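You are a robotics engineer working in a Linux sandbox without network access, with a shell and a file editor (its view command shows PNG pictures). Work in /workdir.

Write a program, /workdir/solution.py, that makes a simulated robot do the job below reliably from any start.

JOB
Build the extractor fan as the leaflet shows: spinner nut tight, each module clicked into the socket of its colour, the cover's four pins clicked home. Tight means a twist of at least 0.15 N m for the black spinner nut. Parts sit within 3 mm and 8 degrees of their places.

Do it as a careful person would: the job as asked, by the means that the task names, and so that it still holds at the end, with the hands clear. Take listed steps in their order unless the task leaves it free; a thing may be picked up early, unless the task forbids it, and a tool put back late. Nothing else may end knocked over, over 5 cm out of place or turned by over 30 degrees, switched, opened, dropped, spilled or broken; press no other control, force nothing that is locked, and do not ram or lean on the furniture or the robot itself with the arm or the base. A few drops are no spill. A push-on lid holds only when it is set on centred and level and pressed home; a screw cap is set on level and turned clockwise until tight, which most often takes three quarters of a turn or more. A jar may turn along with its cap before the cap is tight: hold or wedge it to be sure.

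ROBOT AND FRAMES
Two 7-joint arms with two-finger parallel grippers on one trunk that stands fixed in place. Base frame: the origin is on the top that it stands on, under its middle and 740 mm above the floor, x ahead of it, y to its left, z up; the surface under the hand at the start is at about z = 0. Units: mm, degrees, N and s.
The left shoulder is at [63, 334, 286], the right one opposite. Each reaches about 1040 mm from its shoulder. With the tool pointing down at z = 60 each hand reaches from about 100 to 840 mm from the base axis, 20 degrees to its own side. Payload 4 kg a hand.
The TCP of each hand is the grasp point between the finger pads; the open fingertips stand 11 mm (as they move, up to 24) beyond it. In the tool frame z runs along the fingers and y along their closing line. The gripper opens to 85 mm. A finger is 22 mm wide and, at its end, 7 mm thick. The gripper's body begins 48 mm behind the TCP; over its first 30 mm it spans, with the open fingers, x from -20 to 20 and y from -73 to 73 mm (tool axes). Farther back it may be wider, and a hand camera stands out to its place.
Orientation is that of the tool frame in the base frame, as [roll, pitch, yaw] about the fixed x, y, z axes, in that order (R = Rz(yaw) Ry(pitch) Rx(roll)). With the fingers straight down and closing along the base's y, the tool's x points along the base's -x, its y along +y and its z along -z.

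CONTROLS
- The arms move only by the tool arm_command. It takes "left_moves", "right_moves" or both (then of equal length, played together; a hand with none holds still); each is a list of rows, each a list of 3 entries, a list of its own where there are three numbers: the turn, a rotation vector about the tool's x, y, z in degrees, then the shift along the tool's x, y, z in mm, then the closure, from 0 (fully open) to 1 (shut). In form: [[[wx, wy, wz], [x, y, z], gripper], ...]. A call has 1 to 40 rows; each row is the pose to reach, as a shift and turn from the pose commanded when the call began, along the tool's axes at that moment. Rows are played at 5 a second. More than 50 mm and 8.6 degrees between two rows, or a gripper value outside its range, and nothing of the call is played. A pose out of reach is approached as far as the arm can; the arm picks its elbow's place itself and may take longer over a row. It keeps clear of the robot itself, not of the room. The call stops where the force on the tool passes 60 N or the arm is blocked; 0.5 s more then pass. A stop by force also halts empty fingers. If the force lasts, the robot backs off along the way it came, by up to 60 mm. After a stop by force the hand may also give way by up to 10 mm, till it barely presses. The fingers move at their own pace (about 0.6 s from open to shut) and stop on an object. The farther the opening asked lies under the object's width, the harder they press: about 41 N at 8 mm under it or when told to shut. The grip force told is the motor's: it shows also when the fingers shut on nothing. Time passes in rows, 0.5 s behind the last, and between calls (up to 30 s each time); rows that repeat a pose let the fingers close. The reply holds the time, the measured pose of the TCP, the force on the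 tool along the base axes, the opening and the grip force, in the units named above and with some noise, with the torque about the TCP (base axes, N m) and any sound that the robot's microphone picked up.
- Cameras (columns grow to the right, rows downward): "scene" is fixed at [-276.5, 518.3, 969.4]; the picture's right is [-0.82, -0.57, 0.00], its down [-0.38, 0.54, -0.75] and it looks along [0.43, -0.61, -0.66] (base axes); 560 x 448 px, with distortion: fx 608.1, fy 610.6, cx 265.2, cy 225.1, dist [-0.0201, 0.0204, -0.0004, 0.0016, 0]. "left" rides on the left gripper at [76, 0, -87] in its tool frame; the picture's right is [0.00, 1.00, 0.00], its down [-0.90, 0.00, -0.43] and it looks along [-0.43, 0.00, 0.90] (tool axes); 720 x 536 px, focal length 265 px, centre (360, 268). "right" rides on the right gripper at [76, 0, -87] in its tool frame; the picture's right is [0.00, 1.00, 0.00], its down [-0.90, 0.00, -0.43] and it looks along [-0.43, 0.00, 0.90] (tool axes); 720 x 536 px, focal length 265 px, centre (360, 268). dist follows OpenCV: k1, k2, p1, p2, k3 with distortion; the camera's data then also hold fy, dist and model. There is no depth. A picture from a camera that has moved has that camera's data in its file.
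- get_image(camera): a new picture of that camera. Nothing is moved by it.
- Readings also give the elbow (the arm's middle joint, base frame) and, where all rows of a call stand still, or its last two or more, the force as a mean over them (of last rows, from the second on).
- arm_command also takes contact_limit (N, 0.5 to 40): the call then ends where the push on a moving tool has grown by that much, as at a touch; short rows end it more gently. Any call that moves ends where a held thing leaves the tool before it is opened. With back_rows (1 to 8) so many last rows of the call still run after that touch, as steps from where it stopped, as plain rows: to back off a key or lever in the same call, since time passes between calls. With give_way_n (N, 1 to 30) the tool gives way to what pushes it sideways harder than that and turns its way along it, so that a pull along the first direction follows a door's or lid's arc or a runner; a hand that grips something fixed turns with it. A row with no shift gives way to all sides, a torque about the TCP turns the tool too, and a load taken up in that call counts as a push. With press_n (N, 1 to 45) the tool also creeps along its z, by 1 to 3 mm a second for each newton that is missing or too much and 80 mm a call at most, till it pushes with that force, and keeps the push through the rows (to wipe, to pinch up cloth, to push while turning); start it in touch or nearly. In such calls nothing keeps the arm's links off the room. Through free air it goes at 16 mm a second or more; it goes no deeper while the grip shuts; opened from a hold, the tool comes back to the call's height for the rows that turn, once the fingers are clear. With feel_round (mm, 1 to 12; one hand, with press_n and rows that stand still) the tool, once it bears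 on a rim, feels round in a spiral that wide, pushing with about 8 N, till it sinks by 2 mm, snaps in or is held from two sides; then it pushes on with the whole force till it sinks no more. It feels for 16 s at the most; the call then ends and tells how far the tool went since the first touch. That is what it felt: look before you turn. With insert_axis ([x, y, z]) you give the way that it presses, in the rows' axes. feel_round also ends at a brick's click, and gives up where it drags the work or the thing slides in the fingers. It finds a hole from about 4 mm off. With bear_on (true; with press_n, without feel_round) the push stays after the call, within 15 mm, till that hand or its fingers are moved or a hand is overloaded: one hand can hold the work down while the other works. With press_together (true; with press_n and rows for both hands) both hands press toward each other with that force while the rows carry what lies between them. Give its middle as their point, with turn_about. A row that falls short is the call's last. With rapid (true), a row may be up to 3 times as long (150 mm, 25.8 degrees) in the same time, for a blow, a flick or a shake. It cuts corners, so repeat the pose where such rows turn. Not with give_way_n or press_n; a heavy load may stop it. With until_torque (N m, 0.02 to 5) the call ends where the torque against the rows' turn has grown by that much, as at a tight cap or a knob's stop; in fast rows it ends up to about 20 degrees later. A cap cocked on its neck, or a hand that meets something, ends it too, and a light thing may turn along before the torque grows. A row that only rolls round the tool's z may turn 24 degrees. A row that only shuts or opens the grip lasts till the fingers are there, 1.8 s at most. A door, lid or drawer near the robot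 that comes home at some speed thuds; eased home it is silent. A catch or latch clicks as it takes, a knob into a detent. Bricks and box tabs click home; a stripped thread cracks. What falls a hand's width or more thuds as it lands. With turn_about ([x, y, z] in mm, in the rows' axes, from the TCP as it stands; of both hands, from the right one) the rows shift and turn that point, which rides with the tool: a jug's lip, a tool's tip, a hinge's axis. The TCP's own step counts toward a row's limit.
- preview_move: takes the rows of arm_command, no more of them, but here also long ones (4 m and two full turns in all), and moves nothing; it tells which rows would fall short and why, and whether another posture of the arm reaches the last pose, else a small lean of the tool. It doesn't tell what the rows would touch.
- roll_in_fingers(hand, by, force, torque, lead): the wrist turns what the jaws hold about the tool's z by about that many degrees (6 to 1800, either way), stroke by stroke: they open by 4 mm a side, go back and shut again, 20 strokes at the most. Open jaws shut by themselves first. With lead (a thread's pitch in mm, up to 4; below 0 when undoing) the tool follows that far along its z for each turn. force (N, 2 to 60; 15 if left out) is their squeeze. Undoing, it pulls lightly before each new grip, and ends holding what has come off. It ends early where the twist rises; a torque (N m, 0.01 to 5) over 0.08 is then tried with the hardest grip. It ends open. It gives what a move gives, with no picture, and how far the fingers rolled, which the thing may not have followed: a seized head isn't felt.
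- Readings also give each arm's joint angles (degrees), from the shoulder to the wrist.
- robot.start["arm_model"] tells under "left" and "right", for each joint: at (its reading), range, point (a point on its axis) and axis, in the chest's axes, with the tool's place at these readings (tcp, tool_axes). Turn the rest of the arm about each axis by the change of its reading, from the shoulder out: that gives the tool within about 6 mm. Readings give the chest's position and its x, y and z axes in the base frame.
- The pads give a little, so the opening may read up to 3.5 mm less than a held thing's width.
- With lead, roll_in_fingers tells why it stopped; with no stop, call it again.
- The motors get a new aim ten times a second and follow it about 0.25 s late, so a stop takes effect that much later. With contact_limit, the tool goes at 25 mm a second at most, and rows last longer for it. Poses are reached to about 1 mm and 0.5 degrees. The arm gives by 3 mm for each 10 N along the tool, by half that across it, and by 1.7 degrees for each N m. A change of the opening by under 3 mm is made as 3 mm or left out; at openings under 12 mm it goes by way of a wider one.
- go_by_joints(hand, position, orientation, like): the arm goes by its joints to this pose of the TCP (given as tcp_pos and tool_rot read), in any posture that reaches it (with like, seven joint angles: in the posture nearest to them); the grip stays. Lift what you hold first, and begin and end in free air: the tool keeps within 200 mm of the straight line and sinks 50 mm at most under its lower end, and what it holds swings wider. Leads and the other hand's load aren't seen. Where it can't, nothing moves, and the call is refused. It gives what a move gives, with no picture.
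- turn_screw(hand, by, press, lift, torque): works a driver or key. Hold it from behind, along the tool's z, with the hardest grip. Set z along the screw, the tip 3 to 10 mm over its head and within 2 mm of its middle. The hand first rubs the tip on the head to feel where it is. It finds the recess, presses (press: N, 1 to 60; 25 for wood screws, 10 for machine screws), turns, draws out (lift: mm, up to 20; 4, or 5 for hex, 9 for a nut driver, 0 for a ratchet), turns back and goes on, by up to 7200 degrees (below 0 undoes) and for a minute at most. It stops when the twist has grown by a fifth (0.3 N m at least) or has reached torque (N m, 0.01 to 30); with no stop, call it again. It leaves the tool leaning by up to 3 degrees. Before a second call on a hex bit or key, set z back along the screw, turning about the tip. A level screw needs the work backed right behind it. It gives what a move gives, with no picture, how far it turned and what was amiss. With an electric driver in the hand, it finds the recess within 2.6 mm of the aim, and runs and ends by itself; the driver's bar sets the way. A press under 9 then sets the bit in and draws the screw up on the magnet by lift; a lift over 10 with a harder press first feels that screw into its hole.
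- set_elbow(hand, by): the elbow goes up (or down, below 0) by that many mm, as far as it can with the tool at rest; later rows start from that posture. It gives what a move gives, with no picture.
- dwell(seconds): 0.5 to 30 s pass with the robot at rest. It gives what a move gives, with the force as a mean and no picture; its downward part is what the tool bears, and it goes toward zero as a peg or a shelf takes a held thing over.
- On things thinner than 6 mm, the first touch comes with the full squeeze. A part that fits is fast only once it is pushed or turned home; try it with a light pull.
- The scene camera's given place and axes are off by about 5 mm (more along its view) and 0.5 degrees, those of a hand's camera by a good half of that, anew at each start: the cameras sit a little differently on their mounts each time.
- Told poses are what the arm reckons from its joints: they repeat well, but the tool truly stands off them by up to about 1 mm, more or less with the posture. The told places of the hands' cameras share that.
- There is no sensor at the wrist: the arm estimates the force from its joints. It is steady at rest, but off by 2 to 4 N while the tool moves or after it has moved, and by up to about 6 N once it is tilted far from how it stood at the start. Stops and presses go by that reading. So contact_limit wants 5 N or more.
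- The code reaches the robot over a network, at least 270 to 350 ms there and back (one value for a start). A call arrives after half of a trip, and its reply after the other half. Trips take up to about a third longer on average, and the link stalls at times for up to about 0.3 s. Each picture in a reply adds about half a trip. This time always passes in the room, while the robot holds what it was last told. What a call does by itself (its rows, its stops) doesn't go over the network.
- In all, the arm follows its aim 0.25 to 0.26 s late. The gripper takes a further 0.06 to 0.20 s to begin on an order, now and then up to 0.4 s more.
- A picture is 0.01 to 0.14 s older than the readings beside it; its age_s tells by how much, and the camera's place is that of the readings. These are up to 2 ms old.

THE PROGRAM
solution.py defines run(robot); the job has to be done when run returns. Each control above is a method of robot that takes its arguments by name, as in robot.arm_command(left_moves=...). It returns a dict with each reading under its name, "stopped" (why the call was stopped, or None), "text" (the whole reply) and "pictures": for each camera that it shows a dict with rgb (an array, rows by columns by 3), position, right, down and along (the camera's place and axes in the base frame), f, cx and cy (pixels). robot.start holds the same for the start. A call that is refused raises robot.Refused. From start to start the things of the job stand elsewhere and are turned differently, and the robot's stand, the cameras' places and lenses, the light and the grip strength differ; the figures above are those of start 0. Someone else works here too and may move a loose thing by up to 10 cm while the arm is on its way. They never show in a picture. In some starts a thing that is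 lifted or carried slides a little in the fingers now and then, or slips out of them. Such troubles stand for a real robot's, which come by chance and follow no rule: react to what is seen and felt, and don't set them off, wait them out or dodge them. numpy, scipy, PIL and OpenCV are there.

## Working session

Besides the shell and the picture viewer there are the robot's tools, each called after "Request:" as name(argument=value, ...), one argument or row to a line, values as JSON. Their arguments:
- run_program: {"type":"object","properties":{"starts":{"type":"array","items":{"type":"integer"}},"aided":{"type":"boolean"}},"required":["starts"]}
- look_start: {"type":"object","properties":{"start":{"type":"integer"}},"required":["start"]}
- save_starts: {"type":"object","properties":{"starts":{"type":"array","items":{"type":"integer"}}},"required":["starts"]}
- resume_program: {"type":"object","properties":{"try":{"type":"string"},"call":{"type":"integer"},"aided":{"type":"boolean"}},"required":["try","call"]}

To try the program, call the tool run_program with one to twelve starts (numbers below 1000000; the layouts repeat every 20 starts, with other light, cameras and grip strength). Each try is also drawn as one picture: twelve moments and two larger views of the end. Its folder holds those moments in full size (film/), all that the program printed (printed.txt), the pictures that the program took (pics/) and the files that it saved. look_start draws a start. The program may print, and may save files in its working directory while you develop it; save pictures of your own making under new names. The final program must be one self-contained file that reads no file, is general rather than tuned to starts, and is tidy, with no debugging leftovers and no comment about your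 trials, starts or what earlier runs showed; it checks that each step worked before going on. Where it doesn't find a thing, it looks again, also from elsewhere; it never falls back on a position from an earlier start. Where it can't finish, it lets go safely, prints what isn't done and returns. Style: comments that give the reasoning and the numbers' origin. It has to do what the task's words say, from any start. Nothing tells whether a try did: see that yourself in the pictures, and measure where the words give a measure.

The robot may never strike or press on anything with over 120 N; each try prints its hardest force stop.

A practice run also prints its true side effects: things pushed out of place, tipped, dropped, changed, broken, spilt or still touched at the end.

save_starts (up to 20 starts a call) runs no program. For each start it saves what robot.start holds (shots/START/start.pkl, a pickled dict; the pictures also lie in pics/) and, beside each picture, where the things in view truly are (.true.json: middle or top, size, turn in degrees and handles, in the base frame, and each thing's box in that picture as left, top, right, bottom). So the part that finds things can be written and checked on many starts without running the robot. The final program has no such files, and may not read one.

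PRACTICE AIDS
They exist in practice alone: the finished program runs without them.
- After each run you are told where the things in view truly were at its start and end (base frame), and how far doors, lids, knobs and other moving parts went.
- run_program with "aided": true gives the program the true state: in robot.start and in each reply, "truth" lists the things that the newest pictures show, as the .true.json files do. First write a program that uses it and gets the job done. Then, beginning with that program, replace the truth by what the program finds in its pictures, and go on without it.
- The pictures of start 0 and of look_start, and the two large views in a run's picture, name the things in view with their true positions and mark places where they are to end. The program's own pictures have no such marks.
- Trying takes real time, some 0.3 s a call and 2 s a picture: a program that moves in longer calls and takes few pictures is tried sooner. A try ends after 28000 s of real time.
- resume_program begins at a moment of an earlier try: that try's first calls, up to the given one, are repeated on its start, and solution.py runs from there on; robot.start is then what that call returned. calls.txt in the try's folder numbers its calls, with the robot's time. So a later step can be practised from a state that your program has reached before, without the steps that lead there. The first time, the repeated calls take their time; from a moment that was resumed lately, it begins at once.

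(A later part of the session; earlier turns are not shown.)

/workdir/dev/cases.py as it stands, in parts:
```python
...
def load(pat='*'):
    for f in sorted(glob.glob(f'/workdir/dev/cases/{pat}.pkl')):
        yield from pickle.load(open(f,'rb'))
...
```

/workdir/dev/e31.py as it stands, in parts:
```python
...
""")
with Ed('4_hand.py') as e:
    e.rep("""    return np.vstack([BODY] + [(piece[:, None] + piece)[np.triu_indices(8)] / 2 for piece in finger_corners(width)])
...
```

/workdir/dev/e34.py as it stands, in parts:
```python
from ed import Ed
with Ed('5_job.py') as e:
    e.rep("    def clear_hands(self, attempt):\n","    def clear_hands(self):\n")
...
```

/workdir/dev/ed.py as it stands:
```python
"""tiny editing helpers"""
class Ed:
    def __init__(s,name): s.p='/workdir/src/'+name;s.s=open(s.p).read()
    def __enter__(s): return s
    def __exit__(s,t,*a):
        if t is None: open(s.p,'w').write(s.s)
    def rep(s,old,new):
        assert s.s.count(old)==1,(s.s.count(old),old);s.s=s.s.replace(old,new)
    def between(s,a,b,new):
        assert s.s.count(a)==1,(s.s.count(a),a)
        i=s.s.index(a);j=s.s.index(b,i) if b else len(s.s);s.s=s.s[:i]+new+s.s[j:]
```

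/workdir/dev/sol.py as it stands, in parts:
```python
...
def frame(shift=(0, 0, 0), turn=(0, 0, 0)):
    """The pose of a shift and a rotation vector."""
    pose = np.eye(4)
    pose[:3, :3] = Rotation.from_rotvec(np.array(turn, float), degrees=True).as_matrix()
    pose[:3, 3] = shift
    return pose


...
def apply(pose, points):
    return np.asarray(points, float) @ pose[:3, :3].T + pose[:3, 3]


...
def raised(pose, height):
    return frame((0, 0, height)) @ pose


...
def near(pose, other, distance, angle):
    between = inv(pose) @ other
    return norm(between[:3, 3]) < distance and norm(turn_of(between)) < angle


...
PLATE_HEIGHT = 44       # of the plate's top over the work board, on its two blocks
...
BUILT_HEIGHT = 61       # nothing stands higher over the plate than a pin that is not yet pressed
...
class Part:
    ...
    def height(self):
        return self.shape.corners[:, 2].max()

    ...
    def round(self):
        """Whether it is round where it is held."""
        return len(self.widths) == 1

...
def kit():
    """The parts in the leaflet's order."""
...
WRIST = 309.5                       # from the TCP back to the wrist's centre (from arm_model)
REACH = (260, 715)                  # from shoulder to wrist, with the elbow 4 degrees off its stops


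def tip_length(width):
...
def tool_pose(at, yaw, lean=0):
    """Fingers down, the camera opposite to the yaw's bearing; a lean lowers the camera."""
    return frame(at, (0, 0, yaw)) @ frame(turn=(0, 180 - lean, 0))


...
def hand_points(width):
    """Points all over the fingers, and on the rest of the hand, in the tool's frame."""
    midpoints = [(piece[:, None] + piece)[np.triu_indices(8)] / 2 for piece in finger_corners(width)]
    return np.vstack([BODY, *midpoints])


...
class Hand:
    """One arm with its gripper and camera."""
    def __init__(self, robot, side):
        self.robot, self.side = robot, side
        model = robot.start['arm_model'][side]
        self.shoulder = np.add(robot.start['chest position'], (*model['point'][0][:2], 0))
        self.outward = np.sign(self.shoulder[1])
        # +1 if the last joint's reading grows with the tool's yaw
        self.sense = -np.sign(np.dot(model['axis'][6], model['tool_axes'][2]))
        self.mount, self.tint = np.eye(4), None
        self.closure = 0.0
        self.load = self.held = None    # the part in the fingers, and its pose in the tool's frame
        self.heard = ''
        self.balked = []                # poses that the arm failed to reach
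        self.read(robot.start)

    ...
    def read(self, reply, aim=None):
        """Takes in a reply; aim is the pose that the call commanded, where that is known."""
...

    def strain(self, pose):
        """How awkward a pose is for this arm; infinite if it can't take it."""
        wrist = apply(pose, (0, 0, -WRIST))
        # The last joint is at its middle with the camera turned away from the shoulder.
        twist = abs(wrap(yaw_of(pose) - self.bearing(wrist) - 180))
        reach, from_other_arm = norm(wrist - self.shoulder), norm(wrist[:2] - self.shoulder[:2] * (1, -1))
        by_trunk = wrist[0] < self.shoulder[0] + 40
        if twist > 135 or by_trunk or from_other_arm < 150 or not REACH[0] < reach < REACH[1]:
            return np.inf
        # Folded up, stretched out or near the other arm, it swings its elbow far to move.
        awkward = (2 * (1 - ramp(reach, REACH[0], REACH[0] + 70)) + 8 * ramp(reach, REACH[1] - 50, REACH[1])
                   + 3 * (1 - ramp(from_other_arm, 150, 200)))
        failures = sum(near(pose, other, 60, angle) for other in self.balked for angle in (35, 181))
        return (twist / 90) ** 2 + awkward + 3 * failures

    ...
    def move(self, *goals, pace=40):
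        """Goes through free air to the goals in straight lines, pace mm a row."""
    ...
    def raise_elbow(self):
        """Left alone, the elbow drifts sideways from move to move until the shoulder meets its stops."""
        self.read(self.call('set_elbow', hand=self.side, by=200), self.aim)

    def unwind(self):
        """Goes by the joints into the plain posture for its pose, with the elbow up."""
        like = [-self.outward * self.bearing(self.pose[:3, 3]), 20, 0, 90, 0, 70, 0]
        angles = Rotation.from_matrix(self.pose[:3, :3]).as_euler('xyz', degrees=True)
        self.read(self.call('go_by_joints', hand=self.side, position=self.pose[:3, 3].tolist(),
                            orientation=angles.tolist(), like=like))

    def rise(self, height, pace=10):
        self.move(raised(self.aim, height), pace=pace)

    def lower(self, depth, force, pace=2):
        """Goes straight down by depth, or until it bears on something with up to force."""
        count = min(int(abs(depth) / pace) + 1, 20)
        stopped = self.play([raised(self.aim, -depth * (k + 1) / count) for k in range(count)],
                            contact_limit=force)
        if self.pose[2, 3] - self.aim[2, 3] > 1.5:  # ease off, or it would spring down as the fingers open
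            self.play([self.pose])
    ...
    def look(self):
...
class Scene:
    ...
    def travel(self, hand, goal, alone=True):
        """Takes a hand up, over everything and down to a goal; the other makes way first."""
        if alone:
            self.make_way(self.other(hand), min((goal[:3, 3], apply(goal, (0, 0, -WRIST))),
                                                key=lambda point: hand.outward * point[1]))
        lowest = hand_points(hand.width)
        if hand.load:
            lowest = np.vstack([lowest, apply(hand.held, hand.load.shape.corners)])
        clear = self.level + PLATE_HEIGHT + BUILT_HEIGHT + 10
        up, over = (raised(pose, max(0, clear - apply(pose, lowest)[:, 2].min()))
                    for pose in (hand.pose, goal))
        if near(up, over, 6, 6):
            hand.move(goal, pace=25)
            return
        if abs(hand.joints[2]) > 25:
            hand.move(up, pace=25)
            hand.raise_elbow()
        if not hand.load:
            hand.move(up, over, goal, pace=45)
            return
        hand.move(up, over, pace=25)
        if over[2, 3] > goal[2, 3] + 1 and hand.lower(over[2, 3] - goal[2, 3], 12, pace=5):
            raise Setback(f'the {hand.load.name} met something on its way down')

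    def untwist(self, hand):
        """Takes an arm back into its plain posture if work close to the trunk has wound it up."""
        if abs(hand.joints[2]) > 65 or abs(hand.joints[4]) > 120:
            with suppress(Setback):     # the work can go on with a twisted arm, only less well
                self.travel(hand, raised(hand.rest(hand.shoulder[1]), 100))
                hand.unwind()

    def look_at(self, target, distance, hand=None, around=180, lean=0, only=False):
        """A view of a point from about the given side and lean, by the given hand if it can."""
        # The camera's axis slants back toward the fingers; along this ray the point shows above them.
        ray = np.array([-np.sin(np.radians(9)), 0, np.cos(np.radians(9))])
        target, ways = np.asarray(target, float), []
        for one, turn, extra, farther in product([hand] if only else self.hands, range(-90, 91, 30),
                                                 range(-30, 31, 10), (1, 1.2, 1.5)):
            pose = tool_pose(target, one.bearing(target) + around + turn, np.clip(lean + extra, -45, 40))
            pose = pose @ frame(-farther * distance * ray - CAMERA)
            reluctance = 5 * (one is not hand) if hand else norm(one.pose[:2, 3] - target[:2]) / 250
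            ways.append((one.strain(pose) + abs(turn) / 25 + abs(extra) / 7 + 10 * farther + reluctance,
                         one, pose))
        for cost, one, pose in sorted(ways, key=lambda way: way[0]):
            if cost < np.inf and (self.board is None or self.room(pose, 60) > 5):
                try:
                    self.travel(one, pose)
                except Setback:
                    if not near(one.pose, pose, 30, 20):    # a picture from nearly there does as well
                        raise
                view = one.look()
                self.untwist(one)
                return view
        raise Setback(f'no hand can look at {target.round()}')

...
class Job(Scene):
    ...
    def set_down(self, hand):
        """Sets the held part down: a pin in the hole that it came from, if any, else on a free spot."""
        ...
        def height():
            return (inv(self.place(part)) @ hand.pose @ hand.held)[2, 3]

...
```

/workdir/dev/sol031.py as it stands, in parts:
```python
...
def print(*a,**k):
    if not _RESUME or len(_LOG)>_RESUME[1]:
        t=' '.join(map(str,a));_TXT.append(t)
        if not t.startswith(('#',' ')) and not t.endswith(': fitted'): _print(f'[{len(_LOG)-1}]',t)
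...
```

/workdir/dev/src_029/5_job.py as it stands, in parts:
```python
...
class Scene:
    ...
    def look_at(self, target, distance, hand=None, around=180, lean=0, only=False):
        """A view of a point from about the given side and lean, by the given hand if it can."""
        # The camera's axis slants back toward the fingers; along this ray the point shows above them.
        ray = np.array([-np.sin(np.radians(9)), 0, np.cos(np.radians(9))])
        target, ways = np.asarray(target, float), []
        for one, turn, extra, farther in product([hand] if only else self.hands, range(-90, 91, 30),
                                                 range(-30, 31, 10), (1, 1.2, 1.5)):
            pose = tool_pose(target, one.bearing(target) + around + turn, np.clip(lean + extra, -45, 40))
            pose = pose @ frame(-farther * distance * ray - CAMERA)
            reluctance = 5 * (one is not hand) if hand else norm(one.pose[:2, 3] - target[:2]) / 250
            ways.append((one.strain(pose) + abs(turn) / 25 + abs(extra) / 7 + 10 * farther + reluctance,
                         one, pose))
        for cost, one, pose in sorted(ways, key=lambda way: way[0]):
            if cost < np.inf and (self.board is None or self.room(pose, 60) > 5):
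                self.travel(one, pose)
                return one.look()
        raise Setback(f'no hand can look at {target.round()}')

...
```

View /workdir/runs/033_start201/film.png

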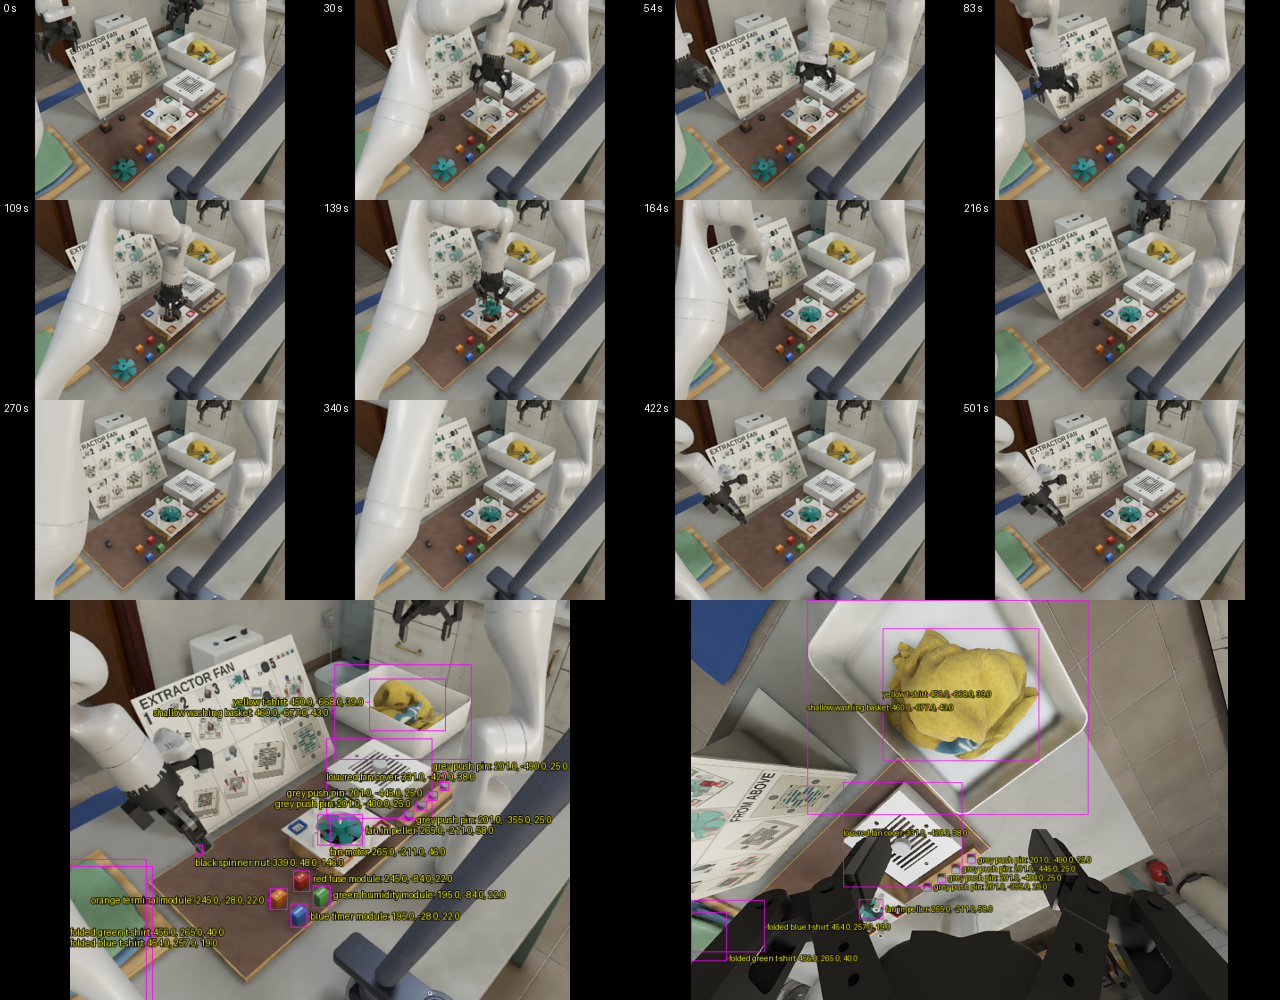

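```bash
cd /workdir/dev; python - <<'E'
from ed import Ed
with Ed('4_hand.py') as e:
    e.rep('''REACH = (260, 715)                  # from shoulder to wrist, with the elbow 4 degrees off its stops
''','''REACH = (260, 715)                  # from shoulder to wrist, with the elbow 4 degrees off its stops
PLAIN = (0, 15, 0, 75, 0, 90, 0)    # joint angles: elbow up, fingers down, high in front of the shoulder
''')
    e.rep('''        model = robot.start['arm_model'][side]
        self.shoulder = np.add(robot.start['chest position'], (*model['point'][0][:2], 0))
''','''        self.model = model = robot.start['arm_model'][side]
        self.chest = frame(robot.start['chest position'])
        self.shoulder = apply(self.chest, (*model['point'][0][:2], 0))
''')
    e.rep('''    def strain(self, pose):
''','''    def pose_for(self, joints):
        """The tool's pose at some joint angles."""
        model, pose = self.model, self.chest
        for angle, at, point, axis in zip(joints, model['at'], model['point'], model['axis']):
            pose = pose @ frame(point, np.multiply(axis, angle - at)) @ inv(frame(point))
        tool = frame(model['tcp'])
        tool[:3, :3] = np.transpose(model['tool_axes'])
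        return pose @ tool

    def above(self, pose, height):
        """A pose, raised if need be until neither the hand nor its load reaches below a height."""
        points = hand_points(self.width)
        if self.load:
            points = np.vstack([points, apply(self.held, self.load.shape.corners)])
        return raised(pose, max(0, height - apply(pose, points)[:, 2].min()))

    def strain(self, pose):
''')
    e.between('    def unwind(self):','    def rise(self','''    def unwind(self):
        """Takes the arm back into its plain posture if work close to the trunk has wound it up."""
        if abs(self.joints[2]) < 65 and abs(self.joints[4]) < 120:
            return
        with suppress(Setback):     # with a joint at its end, it gets only part of the way
            self.move(self.above(self.pose, HEADROOM), pace=25)
        # No straight line leads back, so all joints turn evenly, by 30 degrees a step at the most.
        steps = int(abs(np.subtract(PLAIN, self.joints)).max() / 30) + 1
        for joints in np.linspace(self.joints, PLAIN, steps + 1)[1:]:
            pose = self.above(self.pose_for(joints), HEADROOM)
            angles = Rotation.from_matrix(pose[:3, :3]).as_euler('xyz', degrees=True)
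            with suppress(self.robot.Refused):      # the next step may still be open
                self.read(self.robot.go_by_joints(hand=self.side, position=pose[:3, 3].tolist(),
                                                  orientation=angles.tolist(), like=joints.tolist()))

''')
    e.rep('''PLAIN = (0, 15''','''HEADROOM = 330                      # well over the top of the leaflet, the tallest thing about
PLAIN = (0, 15''')
with Ed('5_job.py') as e:
    e.between('        lowest = hand_points(hand.width)\n','        if not hand.load:\n            hand.move(up, over, goal','''        clear = self.level + PLATE_HEIGHT + BUILT_HEIGHT + 10
        over = hand.above(goal, clear)
        if near(hand.above(hand.pose, clear), over, 6, 6):
            hand.move(goal, pace=25)
            return
        if abs(hand.joints[2]) > 25:
            hand.move(hand.above(hand.pose, clear), pace=25)
            hand.raise_elbow()
        hand.unwind()
        up = hand.above(hand.pose, clear)
''')
    e.between('    def untwist(self, hand):','    def look_at(','')
    e.rep('''                view = one.look()
                self.untwist(one)
                return view
''','''                return one.look()
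''')
    e.rep('''            if hand.load:
                self.set_down(hand)
            self.untwist(hand)
''','''            hand.unwind()
            if hand.load:
                self.set_down(hand)
''')
E
cd ..; dev/build.sh clean; cp dev/final_033.py solution.py; python - <<'E'
import sys,pickle,re,glob;sys.path.insert(0,'/workdir/dev')
from sol import *
S=pickle.load(open('/workdir/runs/031_start68/x_log.pkl','rb'))[0][2]
class R: start=S
H={s:Hand(R,s) for s in('left','right')}
for s,h in H.items(): print(s,h.pose_for(PLAIN).round(2)[:3].tolist(), h.pose_for(h.joints)[:3,3].round(1),h.pose[:3,3])
rx=re.compile(r'^#(\d+) [\d.]+ ([lr]) (\S+) (\[[^]]*\]) y(\S+) .* q\[([^]]*)\]')
Q={('left',(175,-33,138,109,175,-48,-113)),('left',(170,-19,133,90,169,-78,-117))};after=[]
for f in sorted(glob.glob('/workdir/runs/0[23][0-9]_*/log.txt')):
    if int(f.split('/')[-2][:3])<28: continue
    txt=open(f).read();n=0
    for l in txt.split('\n'):
        m=rx.match(l)
        if m:
            q=tuple(int(x) for x in m[6].split(','))
            if abs(q[2])>65 or abs(q[4])>120:
                if m[3].startswith('raise_elbow') : n+=1;Q.add(('left' if m[2]=='l' else 'right',q))
    if n: after.append((f.split('/')[-2],n,'slipped' in txt))
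print(after)
Q=sorted(Q);print(len(Q));pickle.dump(Q,open('dev/twisted.pkl','wb'))
res=[]
for s,q in Q:
    h=H[s];P=np.array([h.above(h.pose_for(j),HEADROOM)[:3,3] for j in np.linspace(q,PLAIN,12)])
    lift=max(h.above(h.pose_for(j),HEADROOM)[2,3]-h.pose_for(j)[2,3] for j in np.linspace(q,PLAIN,12)[2:])
    res.append((round((h.outward*P[0,1]-(h.outward*P[:,1]).min())),round((h.outward*P[:,1]).min()),round(P[:,0].max()),round(P[:,2].max()),round(lift),s,q))
for r in sorted(res)[::-1][:8]: print(r)
for r in res[::6]: print(r)
E
```

```text
1491 solution.py
left [[1.0, 0.0, 0.0, 483.07], [0.0, -1.0, 0.0, 328.65], [0.0, -0.0, -1.0, 382.87]] [455.8 -55.6 365.5] [456.5 -55.3 365.4]
right [[1.0, -0.0, -0.0, 483.07], [-0.0, -1.0, -0.0, -328.51], [-0.0, 0.0, -1.0, 382.84]] [ 417.8 -556.   353.5] [ 417.7 -556.4  352.9]
[('028_start21', 13, True), ('028_start24', 3, True), ('029_start49', 1, False), ('030_start52', 15, True), ('030_start53', 1, True), ('030_start55', 22, True), ('030_start57', 10, True), ('030_start59', 10, True), ('030_start60', 14, True), ('030_start62', 15, True), ('030_start63', 1, True), ('031_start64', 1, False), ('031_start68', 1, True)]
109
(417, 266, 796, 591, 0, 'right', (-66, 29, -32, 78, -165, -77, 167))
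(365, 256, 780, 586, 0, 'right', (-60, 22, -27, 87, -170, -73, 171))
(331, 249, 772, 580, 0, 'right', (-58, 19, -28, 92, -171, -72, 171))
(299, 329, 483, 475, 0, 'right', (-175, -43, -88, 100, -45, 80, 23))
(295, 329, 483, 462, 0, 'right', (122, -20, 161, 88, 7, 73, -3))
(295, 329, 483, 462, 0, 'right', (122, -20, 161, 88, 7, 73, -4))
(295, 329, 483, 461, 0, 'right', (113, -21, 149, 89, 11, 73, -8))
(290, 329, 622, 897, 0, 'right', (-176, -45, -88, 87, 135, -92, -135))
(35, 4, 723, 441, 169, 'left', (-6, 40, -51, 104, -174, -51, 93))
(48, -215, 660, 534, 53, 'left', (59, 38, -18, 77, -169, -68, 171))
(131, -276, 772, 504, 75, 'left', (73, 36, 12, 85, 172, -59, -150))
(250, 167, 700, 680, 0, 'left', (109, -10, 118, 106, -170, -69, 171))
(257, 329, 634, 815, 0, 'right', (-175, -29, -110, 91, 153, -79, -150))
(0, 300, 483, 400, 5, 'right', (-136, -9, -131, 105, -7, 70, 12))
(92, 329, 483, 383, 171, 'right', (-115, 16, -79, 145, -16, 18, 69))
(65, 329, 483, 383, 167, 'right', (-80, 10, -85, 145, 46, 32, -88))
(207, 192, 747, 572, 0, 'right', (-62, 13, -60, 104, -168, -70, 167))
(0, -37, 675, 383, 223, 'right', (-18, 53, -65, 131, 168, 6, -101))
(81, 329, 483, 383, 1, 'right', (47, 10, 72, 97, -10, 80, -153))
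(65, 329, 483, 411, 0, 'right', (89, -13, 87, 100, 14, 81, 175))
(132, 329, 483, 384, 60, 'right', (100, -13, 149, 116, -16, 68, -51))
(141, 329, 483, 410, 0, 'right', (103, -15, 117, 104, 14, 70, -13))
(290, 329, 483, 461, 0, 'right', (115, -21, 151, 89, 10, 73, -7))
(295, 329, 483, 462, 0, 'right', (122, -20, 161, 88, 7, 73, -4))
(81, 329, 483, 383, 99, 'right', (137, 0, 162, 131, 0, 49, 6))
(0, 230, 483, 383, 117, 'right', (154, 12, 138, 137, -10, 53, 21))
(5, 222, 483, 383, 114, 'right', (174, -8, 146, 131, 6, 53, -2))
```

```bash
cd /workdir; cp dev/sol.py solution.py; cat >> solution.py <<'E'

import pickle,os
class _W:
    def __init__(s,r):
        s.r=r;s.Refused=r.Refused;s.start=dict(r.start);s.log=[]
        if 'arm_model' not in s.start:
            s.start['arm_model']=pickle.load(open('/workdir/runs/031_start68/x_log.pkl','rb'))[0][2]['arm_model']
    def __getattr__(s,k):
        def f(**kw):
            try: rep=getattr(s.r,k)(**kw)
            except s.Refused as e:
                s.log.append('R');raise
            s.log.append(k[0]+('!' if rep['stopped'] else ''));s.rep=rep
            if s.verbose:
                a=kw.get('hand','left');print(k,rep['time_s'],rep[a+'_tcp_pos'],rep[a+'_tool_rot'],np.round(rep[a+'_joint angles']),rep[a+'_grip_width'],rep['stopped'])
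            return rep
        return f
def run(robot):
    w=_W(robot);w.verbose=True
    h=Hand(w,'left');h.closure=1.0
    h.load=kit()[2];h.held=frame((0,0,20),(0,180,0))
    h.unwind();print(w.log,h.joints)
    h.move(tool_pose((350,50,150),-60,20));print(h.joints)
E
```

```text
(no output)
```

Request:
resume_program(
  try="033_start201",
  call=179,
)

```text
start 201: the program crashed; ended at 421 s after 8 calls; force stops 0; side effects: fan spinner is still touched; picture: runs/038_start201/film.png
truly, at the start (base frame, mm): fan motor middle [415.0, -10.0, 42.0], turned -90.0 degrees; fan impeller middle [227.0, 60.0, 21.0], turned -90.0 degrees; louvred fan cover middle [331.0, -420.0, 38.0], turned -90.0 degrees; black spinner nut middle [415.0, -90.0, 17.0], turned -90.0 degrees; blue timer module middle [195.0, -28.0, 22.0], turned -90.0 degrees; green humidity module middle [195.0, -84.0, 22.0], turned -90.0 degrees; orange terminal module middle [245.0, -28.0, 22.0], turned -90.0 degrees; red fuse module middle [245.0, -84.0, 22.0], turned -90.0 degrees; grey push pin middle [201.0, -355.0, 25.0], turned -90.0 degrees; grey push pin middle [201.0, -400.0, 25.0], turned -90.0 degrees; grey push pin middle [201.0, -445.0, 25.0], turned -90.0 degrees; grey push pin middle [201.0, -490.0, 25.0], turned -90.0 degrees; extractor fan leaflet middle [578.0, -234.0, 133.0], turned -89.0 degrees; yellow t-shirt middle [450.0, -668.0, 39.0], its own corners (two of the hem, then the upper outer ends) [[444.0, -748.0, 6.0], [427.0, -672.0, 5.0], [548.0, -653.0, 5.0], [376.0, -727.0, 7.0]], the middle of its top edge [504.0, -576.0, 6.0], 17% lying open; shallow washing basket middle [460.0, -677.0, 43.0], turned -91.0 degrees; folded green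 t-shirt middle [456.0, 265.0, 40.0], turned -89.0 degrees
truly, at the end (base frame, mm): fan motor middle [265.0, -211.0, 46.0], turned -90.0 degrees; fan impeller middle [265.0, -211.0, 58.0], turned -88.0 degrees; louvred fan cover middle [331.0, -420.0, 38.0], turned -90.0 degrees; black spinner nut middle [461.0, 20.0, 439.0], turned -55.0 degrees; blue timer module middle [195.0, -28.0, 22.0], turned -90.0 degrees; green humidity module middle [195.0, -84.0, 22.0], turned -90.0 degrees; orange terminal module middle [245.0, -28.0, 22.0], turned -90.0 degrees; red fuse module middle [245.0, -84.0, 22.0], turned -90.0 degrees; grey push pin middle [201.0, -355.0, 25.0], turned -90.0 degrees; grey push pin middle [201.0, -400.0, 25.0], turned -90.0 degrees; grey push pin middle [201.0, -445.0, 25.0], turned -90.0 degrees; grey push pin middle [201.0, -490.0, 25.0], turned -90.0 degrees; yellow t-shirt middle [450.0, -668.0, 39.0], its own corners (two of the hem, then the upper outer ends) [[444.0, -748.0, 6.0], [427.0, -672.0, 5.0], [548.0, -653.0, 5.0], [376.0, -727.0, 7.0]], the middle of its top edge [504.0, -576.0, 6.0], 17% lying open; shallow washing basket middle [460.0, -677.0, 43.0], turned -91.0 degrees
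arm_command 409.9 [349.3, 40.6, 359.6] [166.5, -20.8, -94.1] [ 170.  -18.  132.   86.  169.  -82. -118.] 25.6 None
go_by_joints 412.5 [467.1, -52.8, 552.4] [-150.7, -55.9, -110.6] [140. -13. 109.  85. 141. -53. -98.] 25.6 None
go_by_joints 415.0 [578.5, 5.9, 748.5] [-89.1, -61.7, -138.8] [114.  -8.  88.  82. 113. -25. -79.] 25.6 None
['a', 'g', 'g', 'R', 'R', 'R', 'R'] [113.7, -7.5, 88.4, 82.5, 113.4, -24.7, -79.2]
arm_command 421.3 [467.4, 28.5, 455.8] [-162.1, -33.3, -158.6] [ 175.  -41.  124.   44.  175. -107.  -70.] 25.6 None
Traceback (most recent call last):
  File "solution.py", line 1514, in run
    h.move(tool_pose((350,50,150),-60,20));print(h.joints)
    ~~~~~~^^^^^^^^^^^^^^^^^^^^^^^^^^^^^^^^
  File "solution.py", line 736, in move
    raise Setback(f'the {self.side} hand did not arrive: {stopped}')
<run_path>.Setback: the left hand did not arrive: it fell short
```

```bash
cd /workdir; sed -i "s/s.log.append('R');raise/s.log.append('R');print('  refused',np.round(kw.get('position')),np.round(kw.get('orientation')),np.round(kw.get('like')),e);raise/" solution.py; sed -i '$ d' solution.py; tail -5 solution.py
```

```text
def run(robot):
    w=_W(robot);w.verbose=True
    h=Hand(w,'left');h.closure=1.0
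    h.load=kit()[2];h.held=frame((0,0,20),(0,180,0))
    h.unwind();print(w.log,h.joints)
```

Request:
resume_program(
  try="033_start201",
  call=179,
)

```text
start 201: the program ran to its end; ended at 417 s after 7 calls; force stops 0; side effects: fan spinner is still touched; picture: runs/039_start201/film.png
truly, at the start (base frame, mm): fan motor middle [415.0, -10.0, 42.0], turned -90.0 degrees; fan impeller middle [227.0, 60.0, 21.0], turned -90.0 degrees; louvred fan cover middle [331.0, -420.0, 38.0], turned -90.0 degrees; black spinner nut middle [415.0, -90.0, 17.0], turned -90.0 degrees; blue timer module middle [195.0, -28.0, 22.0], turned -90.0 degrees; green humidity module middle [195.0, -84.0, 22.0], turned -90.0 degrees; orange terminal module middle [245.0, -28.0, 22.0], turned -90.0 degrees; red fuse module middle [245.0, -84.0, 22.0], turned -90.0 degrees; grey push pin middle [201.0, -355.0, 25.0], turned -90.0 degrees; grey push pin middle [201.0, -400.0, 25.0], turned -90.0 degrees; grey push pin middle [201.0, -445.0, 25.0], turned -90.0 degrees; grey push pin middle [201.0, -490.0, 25.0], turned -90.0 degrees; extractor fan leaflet middle [578.0, -234.0, 133.0], turned -89.0 degrees; yellow t-shirt middle [450.0, -668.0, 39.0], its own corners (two of the hem, then the upper outer ends) [[444.0, -748.0, 6.0], [427.0, -672.0, 5.0], [548.0, -653.0, 5.0], [376.0, -727.0, 7.0]], the middle of its top edge [504.0, -576.0, 6.0], 17% lying open; shallow washing basket middle [460.0, -677.0, 43.0], turned -91.0 degrees; folded green t-shirt middle [456.0, 265.0, 40.0], turned -89.0 degrees
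truly, at the end (base frame, mm): fan motor middle [265.0, -211.0, 46.0], turned -90.0 degrees; fan impeller middle [265.0, -211.0, 58.0], turned -88.0 degrees; louvred fan cover middle [331.0, -420.0, 38.0], turned -90.0 degrees; black spinner nut middle [592.0, -8.0, 747.0], turned -26.0 degrees; blue timer module middle [195.0, -28.0, 22.0], turned -90.0 degrees; green humidity module middle [195.0, -84.0, 22.0], turned -90.0 degrees; orange terminal module middle [245.0, -28.0, 22.0], turned -90.0 degrees; red fuse module middle [245.0, -84.0, 22.0], turned -90.0 degrees; grey push pin middle [201.0, -355.0, 25.0], turned -90.0 degrees; grey push pin middle [201.0, -400.0, 25.0], turned -90.0 degrees; grey push pin middle [201.0, -445.0, 25.0], turned -90.0 degrees; grey push pin middle [201.0, -490.0, 25.0], turned -90.0 degrees; yellow t-shirt middle [450.0, -668.0, 39.0], its own corners (two of the hem, then the upper outer ends) [[444.0, -748.0, 6.0], [427.0, -672.0, 5.0], [548.0, -653.0, 5.0], [376.0, -727.0, 7.0]], the middle of its top edge [504.0, -576.0, 6.0], 17% lying open; shallow washing basket middle [460.0, -677.0, 43.0], turned -91.0 degrees
arm_command 409.9 [349.3, 40.6, 359.6] [166.5, -20.8, -94.1] [ 170.  -18.  132.   86.  169.  -82. -118.] 25.6 None
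go_by_joints 412.4 [467.2, -52.8, 552.3] [-151.3, -55.8, -109.9] [140. -13. 109.  84. 142. -53. -99.] 25.6 None
go_by_joints 415.0 [578.4, 6.0, 748.4] [-88.8, -61.4, -139.0] [114.  -8.  88.  83. 114. -24. -79.] 25.6 None
  refused [656. 156. 811.] [ -67.  -65. -125.] [ 85.  -2.  66.  81.  84.   4. -59.] it found no way there; nothing moved
  refused [682. 309. 703.] [-114.  -68.  -52.] [ 56.   4.  44.  79.  56.  33. -39.] it found no way there; nothing moved
  refused [617. 380. 504.] [-155.  -38.   -3.] [ 28.   9.  22.  77.  28.  61. -20.] it found no way there; nothing moved
  refused [483. 328. 383.] [-180.    0.    0.] [ 0. 15.  0. 75.  0. 90.  0.] it found no way there; nothing moved
['a', 'g', 'g', 'R', 'R', 'R', 'R'] [113.7, -8.0, 87.6, 82.7, 114.2, -23.9, -79.1]
```

```bash
cd /workdir; cat >> solution.py <<'E'
    w.verbose=False
    def go(j,tag=''):
        j=np.array(j,float);p=h.pose_for(j)
        try:
            h.read(robot.go_by_joints(hand='left',position=p[:3,3].tolist(),orientation=Rotation.from_matrix(p[:3,:3]).as_euler('xyz',degrees=True).tolist(),like=j.tolist()))
            if tag: print(tag,j.round(),p[:3,3].round(),'->',np.round(h.joints))
            return True
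        except robot.Refused as e:
            print(tag,j.round(),p[:3,3].round(),'REFUSED',str(e)[:30]);return False
    S=np.array(h.joints)
    for tag,d in [('q6+20',{5:20}),('q6+30',{5:30}),('q6+50',{5:50}),('q2+6',{1:6}),('q2+14',{1:14}),('q2+25',{1:25}),('q1-30',{0:-30}),('q3-25',{2:-25}),
                  ('q1q3',{0:-29,2:-22}),('q5q7',{4:-29,6:20}),('q5q7q6',{4:-29,6:20,5:28}),('sh',{0:-29,2:-22,1:6}),('sh2',{0:-58,2:-44,1:12}),('wr2',{4:-58,6:40,5:57})]:
        j=S.copy()
        for k,v in d.items(): j[k]+=v
        if go(j,tag):
            if not go(S): print('no way back');S=np.array(h.joints)
E
```

```text
(no output)
```

Request:
resume_program(
  try="033_start201",
  call=179,
)

```text
start 201: the program ran to its end; ended at 476 s after 33 calls; force stops 0; side effects: fan spinner is still touched; picture: runs/040_start201/film.png
truly, at the start (base frame, mm): fan motor middle [415.0, -10.0, 42.0], turned -90.0 degrees; fan impeller middle [227.0, 60.0, 21.0], turned -90.0 degrees; louvred fan cover middle [331.0, -420.0, 38.0], turned -90.0 degrees; black spinner nut middle [415.0, -90.0, 17.0], turned -90.0 degrees; blue timer module middle [195.0, -28.0, 22.0], turned -90.0 degrees; green humidity module middle [195.0, -84.0, 22.0], turned -90.0 degrees; orange terminal module middle [245.0, -28.0, 22.0], turned -90.0 degrees; red fuse module middle [245.0, -84.0, 22.0], turned -90.0 degrees; grey push pin middle [201.0, -355.0, 25.0], turned -90.0 degrees; grey push pin middle [201.0, -400.0, 25.0], turned -90.0 degrees; grey push pin middle [201.0, -445.0, 25.0], turned -90.0 degrees; grey push pin middle [201.0, -490.0, 25.0], turned -90.0 degrees; extractor fan leaflet middle [578.0, -234.0, 133.0], turned -89.0 degrees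; yellow t-shirt middle [450.0, -668.0, 39.0], its own corners (two of the hem, then the upper outer ends) [[444.0, -748.0, 6.0], [427.0, -672.0, 5.0], [548.0, -653.0, 5.0], [376.0, -727.0, 7.0]], the middle of its top edge [504.0, -576.0, 6.0], 17% lying open; shallow washing basket middle [460.0, -677.0, 43.0], turned -91.0 degrees; folded green t-shirt middle [456.0, 265.0, 40.0], turned -89.0 degrees
truly, at the end (base frame, mm): fan motor middle [265.0, -211.0, 46.0], turned -90.0 degrees; fan impeller middle [265.0, -211.0, 58.0], turned -88.0 degrees; louvred fan cover middle [331.0, -420.0, 38.0], turned -90.0 degrees; black spinner nut middle [591.0, -7.0, 746.0], turned -25.0 degrees; blue timer module middle [195.0, -28.0, 22.0], turned -90.0 degrees; green humidity module middle [195.0, -84.0, 22.0], turned -90.0 degrees; orange terminal module middle [245.0, -28.0, 22.0], turned -90.0 degrees; red fuse module middle [245.0, -84.0, 22.0], turned -90.0 degrees; grey push pin middle [201.0, -355.0, 25.0], turned -90.0 degrees; grey push pin middle [201.0, -400.0, 25.0], turned -90.0 degrees; grey push pin middle [201.0, -445.0, 25.0], turned -90.0 degrees; grey push pin middle [201.0, -490.0, 25.0], turned -90.0 degrees; yellow t-shirt middle [450.0, -668.0, 39.0], its own corners (two of the hem, then the upper outer ends) [[444.0, -748.0, 6.0], [427.0, -672.0, 5.0], [548.0, -653.0, 5.0], [376.0, -727.0, 7.0]], the middle of its top edge [504.0, -576.0, 6.0], 17% lying open; shallow washing basket middle [460.0, -677.0, 43.0], turned -91.0 degrees
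arm_command 409.9 [349.3, 40.6, 359.6] [166.5, -20.8, -94.1] [ 170.  -18.  132.   86.  169.  -82. -118.] 25.6 None
go_by_joints 412.4 [467.2, -52.8, 552.3] [-151.3, -55.8, -109.9] [140. -13. 109.  84. 142. -53. -99.] 25.6 None
go_by_joints 415.0 [578.4, 6.0, 748.4] [-88.8, -61.4, -139.0] [114.  -8.  88.  83. 114. -24. -79.] 25.6 None
  refused [656. 156. 811.] [ -67.  -65. -125.] [ 85.  -2.  66.  81.  84.   4. -59.] it found no way there; nothing moved
  refused [682. 309. 703.] [-114.  -68.  -52.] [ 56.   4.  44.  79.  56.  33. -39.] it found no way there; nothing moved
  refused [617. 380. 504.] [-155.  -38.   -3.] [ 28.   9.  22.  77.  28.  61. -20.] it found no way there; nothing moved
  refused [483. 328. 383.] [-180.    0.    0.] [ 0. 15.  0. 75.  0. 90.  0.] it found no way there; nothing moved
['a', 'g', 'g', 'R', 'R', 'R', 'R'] [113.7, -8.0, 87.6, 82.7, 114.2, -23.9, -79.1]
q6+20 [114.  -8.  88.  83. 114.  -4. -79.] [640.  87. 780.] -> [112.  -6.  88.  83. 107.  -6. -74.]
q6+30 [114.  -8.  88.  83. 114.   6. -79.] [660. 135. 795.] -> [114. -10.  86.  83. 113.   8. -76.]
q6+50 [114.  -8.  88.  83. 114.  26. -79.] [671. 239. 819.] -> [114.  -9.  86.  83. 114.  27. -78.]
q2+6 [114.  -2.  88.  83. 114. -24. -79.] [559. -38. 736.] -> [104.  -1.  80.  83. 112. -25. -78.]
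q2+14 [114.   6.  88.  83. 114. -24. -79.] [534. -94. 713.] -> [114.   6.  88.  83. 115. -24. -80.]
q2+25 [114.  17.  88.  83. 114. -24. -79.] [ 503. -166.  667.] -> [114.  17.  87.  83. 114. -23. -78.]
q1-30 [ 84.  -8.  88.  83. 114. -24. -79.] [671. 308. 748.] -> [ 82.  -7.  88.  83. 112. -25. -78.]
q3-25 [114.  -8.  63.  83. 114. -24. -79.] [ 374. -161.  781.] -> [114.  -8.  62.  83. 114. -24. -79.]
q1q3 [ 85.  -8.  66.  83. 114. -24. -79.] [590.  80. 777.] -> [ 79.  -6.  62.  82. 111. -26. -78.]
q5q7 [114.  -8.  88.  83.  85. -24. -59.] [570.   7. 810.] -> [114.  -9.  87.  83.  84. -23. -58.]
q5q7q6 [114.  -8.  88.  83.  85.   4. -59.] [658. 125. 781.] REFUSED it found no way there; nothing
sh [ 85.  -2.  66.  83. 114. -24. -79.] [595.  30. 743.] -> [ 81.  -2.  62.  83. 112. -24. -78.]
sh2 [ 56.   4.  44.  83. 114. -24. -79.] [645.  62. 694.] -> [ 55.   4.  43.  83. 114. -24. -79.]
wr2 [114.  -8.  88.  83.  56.  33. -39.] [670. 234. 668.] REFUSED it found no way there; nothing
```

View /workdir/runs/040_start201/film.png

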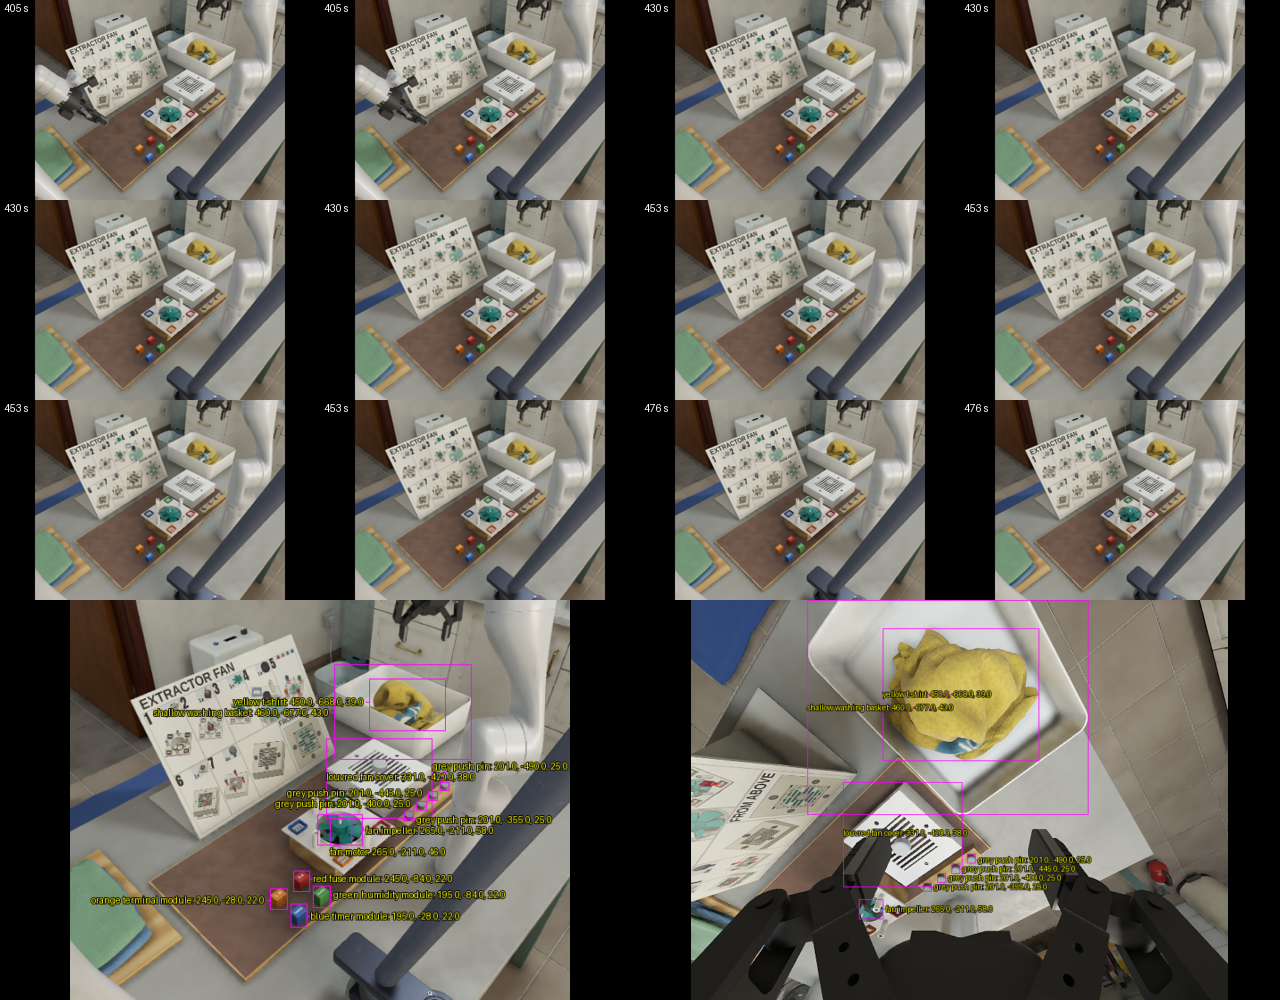

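```bash
cd /workdir; python - <<'E'
s=open('solution.py').read()
i=s.index("    for tag,d in [('q6+20'")
s=s[:i]+'''    robot.get_image(camera='left')
    def rel(tag,d,back=True):
        global S0
        j=np.array(h.joints);j0=j.copy()
        for k,v in d.items(): j[k]+=v
        ok=go(j,tag)
        if ok and back and not go(j0): print('no way back')
        return ok
    rel('sh2',{0:-58,2:-44,1:12},False)
    for tag,d in [('q5q7q6',{4:-29,6:20,5:28}),('wr2',{4:-58,6:40,5:57})]: rel(tag,d)
    go([0,15,0,83,114,-24,-79],'plain shoulder')
    go([30,15,30,83,114,-24,-79],'plain shoulder');go([0,15,0,83,114,-24,-79],'plain shoulder')
    robot.get_image(camera='left')
    for tag,d in [('q5q7q6',{4:-29,6:20,5:28}),('wr2',{4:-58,6:40,5:57}),('wr3',{4:-114,6:79,5:114})]: rel(tag,d)
    go([0,15,0,83,0,-24,0],'q5 alone');go([0,15,0,83,0,30,0],'q6 alone');go(PLAIN,'plain')
    go([0,15,0,75,170,-80,-170],'wrist flipped');go(PLAIN,'plain')
'''
open('solution.py','w').write(s)
E
```

```text
(no output)
```

Request:
resume_program(
  try="033_start201",
  call=179,
)

```text
start 201: the program ran to its end; ended at 447 s after 23 calls; force stops 0; side effects: fan spinner is still touched; picture: runs/041_start201/film.png
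truly, at the start (base frame, mm): fan motor middle [415.0, -10.0, 42.0], turned -90.0 degrees; fan impeller middle [227.0, 60.0, 21.0], turned -90.0 degrees; louvred fan cover middle [331.0, -420.0, 38.0], turned -90.0 degrees; black spinner nut middle [415.0, -90.0, 17.0], turned -90.0 degrees; blue timer module middle [195.0, -28.0, 22.0], turned -90.0 degrees; green humidity module middle [195.0, -84.0, 22.0], turned -90.0 degrees; orange terminal module middle [245.0, -28.0, 22.0], turned -90.0 degrees; red fuse module middle [245.0, -84.0, 22.0], turned -90.0 degrees; grey push pin middle [201.0, -355.0, 25.0], turned -90.0 degrees; grey push pin middle [201.0, -400.0, 25.0], turned -90.0 degrees; grey push pin middle [201.0, -445.0, 25.0], turned -90.0 degrees; grey push pin middle [201.0, -490.0, 25.0], turned -90.0 degrees; extractor fan leaflet middle [578.0, -234.0, 133.0], turned -89.0 degrees; yellow t-shirt middle [450.0, -668.0, 39.0], its own corners (two of the hem, then the upper outer ends) [[444.0, -748.0, 6.0], [427.0, -672.0, 5.0], [548.0, -653.0, 5.0], [376.0, -727.0, 7.0]], the middle of its top edge [504.0, -576.0, 6.0], 17% lying open; shallow washing basket middle [460.0, -677.0, 43.0], turned -91.0 degrees; folded green t-shirt middle [456.0, 265.0, 40.0], turned -89.0 degrees
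truly, at the end (base frame, mm): fan motor middle [265.0, -211.0, 46.0], turned -90.0 degrees; fan impeller middle [265.0, -211.0, 58.0], turned -88.0 degrees; louvred fan cover middle [331.0, -420.0, 38.0], turned -90.0 degrees; black spinner nut middle [481.0, 328.0, 364.0], turned 177.0 degrees; blue timer module middle [195.0, -28.0, 22.0], turned -90.0 degrees; green humidity module middle [195.0, -84.0, 22.0], turned -90.0 degrees; orange terminal module middle [245.0, -28.0, 22.0], turned -90.0 degrees; red fuse module middle [245.0, -84.0, 22.0], turned -90.0 degrees; grey push pin middle [201.0, -355.0, 25.0], turned -90.0 degrees; grey push pin middle [201.0, -400.0, 25.0], turned -90.0 degrees; grey push pin middle [201.0, -445.0, 25.0], turned -90.0 degrees; grey push pin middle [201.0, -490.0, 25.0], turned -90.0 degrees; yellow t-shirt middle [450.0, -668.0, 39.0], its own corners (two of the hem, then the upper outer ends) [[444.0, -748.0, 6.0], [427.0, -672.0, 5.0], [548.0, -653.0, 5.0], [376.0, -727.0, 7.0]], the middle of its top edge [504.0, -576.0, 6.0], 17% lying open; shallow washing basket middle [460.0, -677.0, 43.0], turned -91.0 degrees; folded green t-shirt middle [456.0, 265.0, 40.0], turned -89.0 degrees; folded blue t-shirt middle [454.0, 257.0, 19.0], turned -91.0 degrees
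arm_command 409.9 [349.3, 40.6, 359.6] [166.5, -20.8, -94.1] [ 170.  -18.  132.   86.  169.  -82. -118.] 25.6 None
go_by_joints 412.4 [467.2, -52.8, 552.3] [-151.3, -55.8, -109.9] [140. -13. 109.  84. 142. -53. -99.] 25.6 None
go_by_joints 415.0 [578.4, 6.0, 748.4] [-88.8, -61.4, -139.0] [114.  -8.  88.  83. 114. -24. -79.] 25.6 None
  refused [656. 156. 811.] [ -67.  -65. -125.] [ 85.  -2.  66.  81.  84.   4. -59.] it found no way there; nothing moved
  refused [682. 309. 703.] [-114.  -68.  -52.] [ 56.   4.  44.  79.  56.  33. -39.] it found no way there; nothing moved
  refused [617. 380. 504.] [-155.  -38.   -3.] [ 28.   9.  22.  77.  28.  61. -20.] it found no way there; nothing moved
  refused [483. 328. 383.] [-180.    0.    0.] [ 0. 15.  0. 75.  0. 90.  0.] it found no way there; nothing moved
['a', 'g', 'g', 'R', 'R', 'R', 'R'] [113.7, -8.0, 87.6, 82.7, 114.2, -23.9, -79.1]
sh2 [ 56.   4.  44.  83. 114. -24. -79.] [645.  62. 694.] -> [ 54.   4.  42.  83. 113. -24. -78.]
q5q7q6 [ 54.   4.  42.  83.  84.   4. -58.] [696. 188. 747.] REFUSED it found no way there; nothing
wr2 [ 54.   4.  42.  83.  55.  33. -38.] [679. 315. 655.] REFUSED it found no way there; nothing
plain shoulder [  0.  15.   0.  83. 114. -24. -79.] [753. 214. 558.] -> [  1.  15.   2.  83. 113. -24. -78.]
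plain shoulder [ 30.  15.  30.  83. 114. -24. -79.] [747. 165. 562.] -> [ 30.  15.  30.  83. 114. -24. -79.]
plain shoulder [  0.  15.   0.  83. 114. -24. -79.] [753. 214. 558.] -> [  2.  15.   2.  83. 112. -24. -78.]
q5q7q6 [  2.  15.   2.  83.  83.   4. -58.] [785. 351. 601.] REFUSED it found no way there; nothing
wr2 [  2.  15.   2.  83.  54.  32. -38.] [723. 467. 515.] REFUSED it found no way there; nothing
wr3 [ 2. 15.  2. 83. -2. 90.  1.] [438. 322. 341.] REFUSED it found no way there; nothing
q5 alone [  0.  15.   0.  83.   0. -24.   0.] [778. 328. 734.] -> [ -0.  15.   0.  83.   1. -24.  -1.]
q6 alone [ 0. 15.  0. 83.  0. 30.  0.] [724. 328. 458.] -> [ 1. 15.  1. 83. -0. 30.  0.]
plain [ 0. 15.  0. 75.  0. 90.  0.] [483. 328. 383.] -> [ 1. 15.  1. 75. -0. 90.  0.]
wrist flipped [   0.   15.    0.   75.  170.  -80. -170.] [537. 276. 392.] REFUSED it found no way there; nothing
plain [ 0. 15.  0. 75.  0. 90.  0.] [483. 328. 383.] -> [ 1. 15.  1. 75. -0. 90.  0.]
```

```bash
cd /workdir/dev; python - <<'E'
from ed import Ed
with Ed('4_hand.py') as e:
    e.rep('PLAIN = (0, 15, 0, 75, 0, 90, 0) ','PLAIN = (0, 12, 0, 85, 0, 83, 0) ')
    e.between('        # No straight line leads back','    def rise(self','''        # No straight line leads back. The joints go in turn: the arm, the wrist's rolls, then its bend.
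        # While it rolls, the wrist is bent only a little, so that the hand sweeps a narrow cone.
        roll, bend, last = self.joints[4], max(self.joints[5], -25), self.joints[6]
        for posture in ((*PLAIN[:4], roll, bend, last), (*PLAIN[:4], 0, bend, 0), PLAIN):
            steps = int(abs(np.subtract(posture, self.joints)).max() / 35) + 1
            for joints in np.linspace(self.joints, posture, steps + 1)[1:]:
                pose = self.above(self.pose_for(joints), HEADROOM)
                angles = Rotation.from_matrix(pose[:3, :3]).as_euler('xyz', degrees=True)
                with suppress(self.robot.Refused):      # the way to the next step may still be open
                    self.read(self.robot.go_by_joints(hand=self.side, position=pose[:3, 3].tolist(),
                                                      orientation=angles.tolist(), like=joints.tolist()))

''')
E
cd ..; sed -n '/^import pickle,os/,/^def run/p' solution.py | sed '$ d' > dev/wrap.py; dev/build.sh clean; cat dev/wrap.py >> solution.py; cat >> solution.py <<'E'
def run(robot):
    w=_W(robot);w.verbose=True
    h=Hand(w,'left');h.closure=1.0
    h.load=kit()[2];h.held=frame((0,0,20),(0,180,0))
    h.unwind();print(w.log,h.joints)
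    h.move(tool_pose((350,50,150),-60,20));print(h.joints)
E
```

```text
1494 solution.py
```

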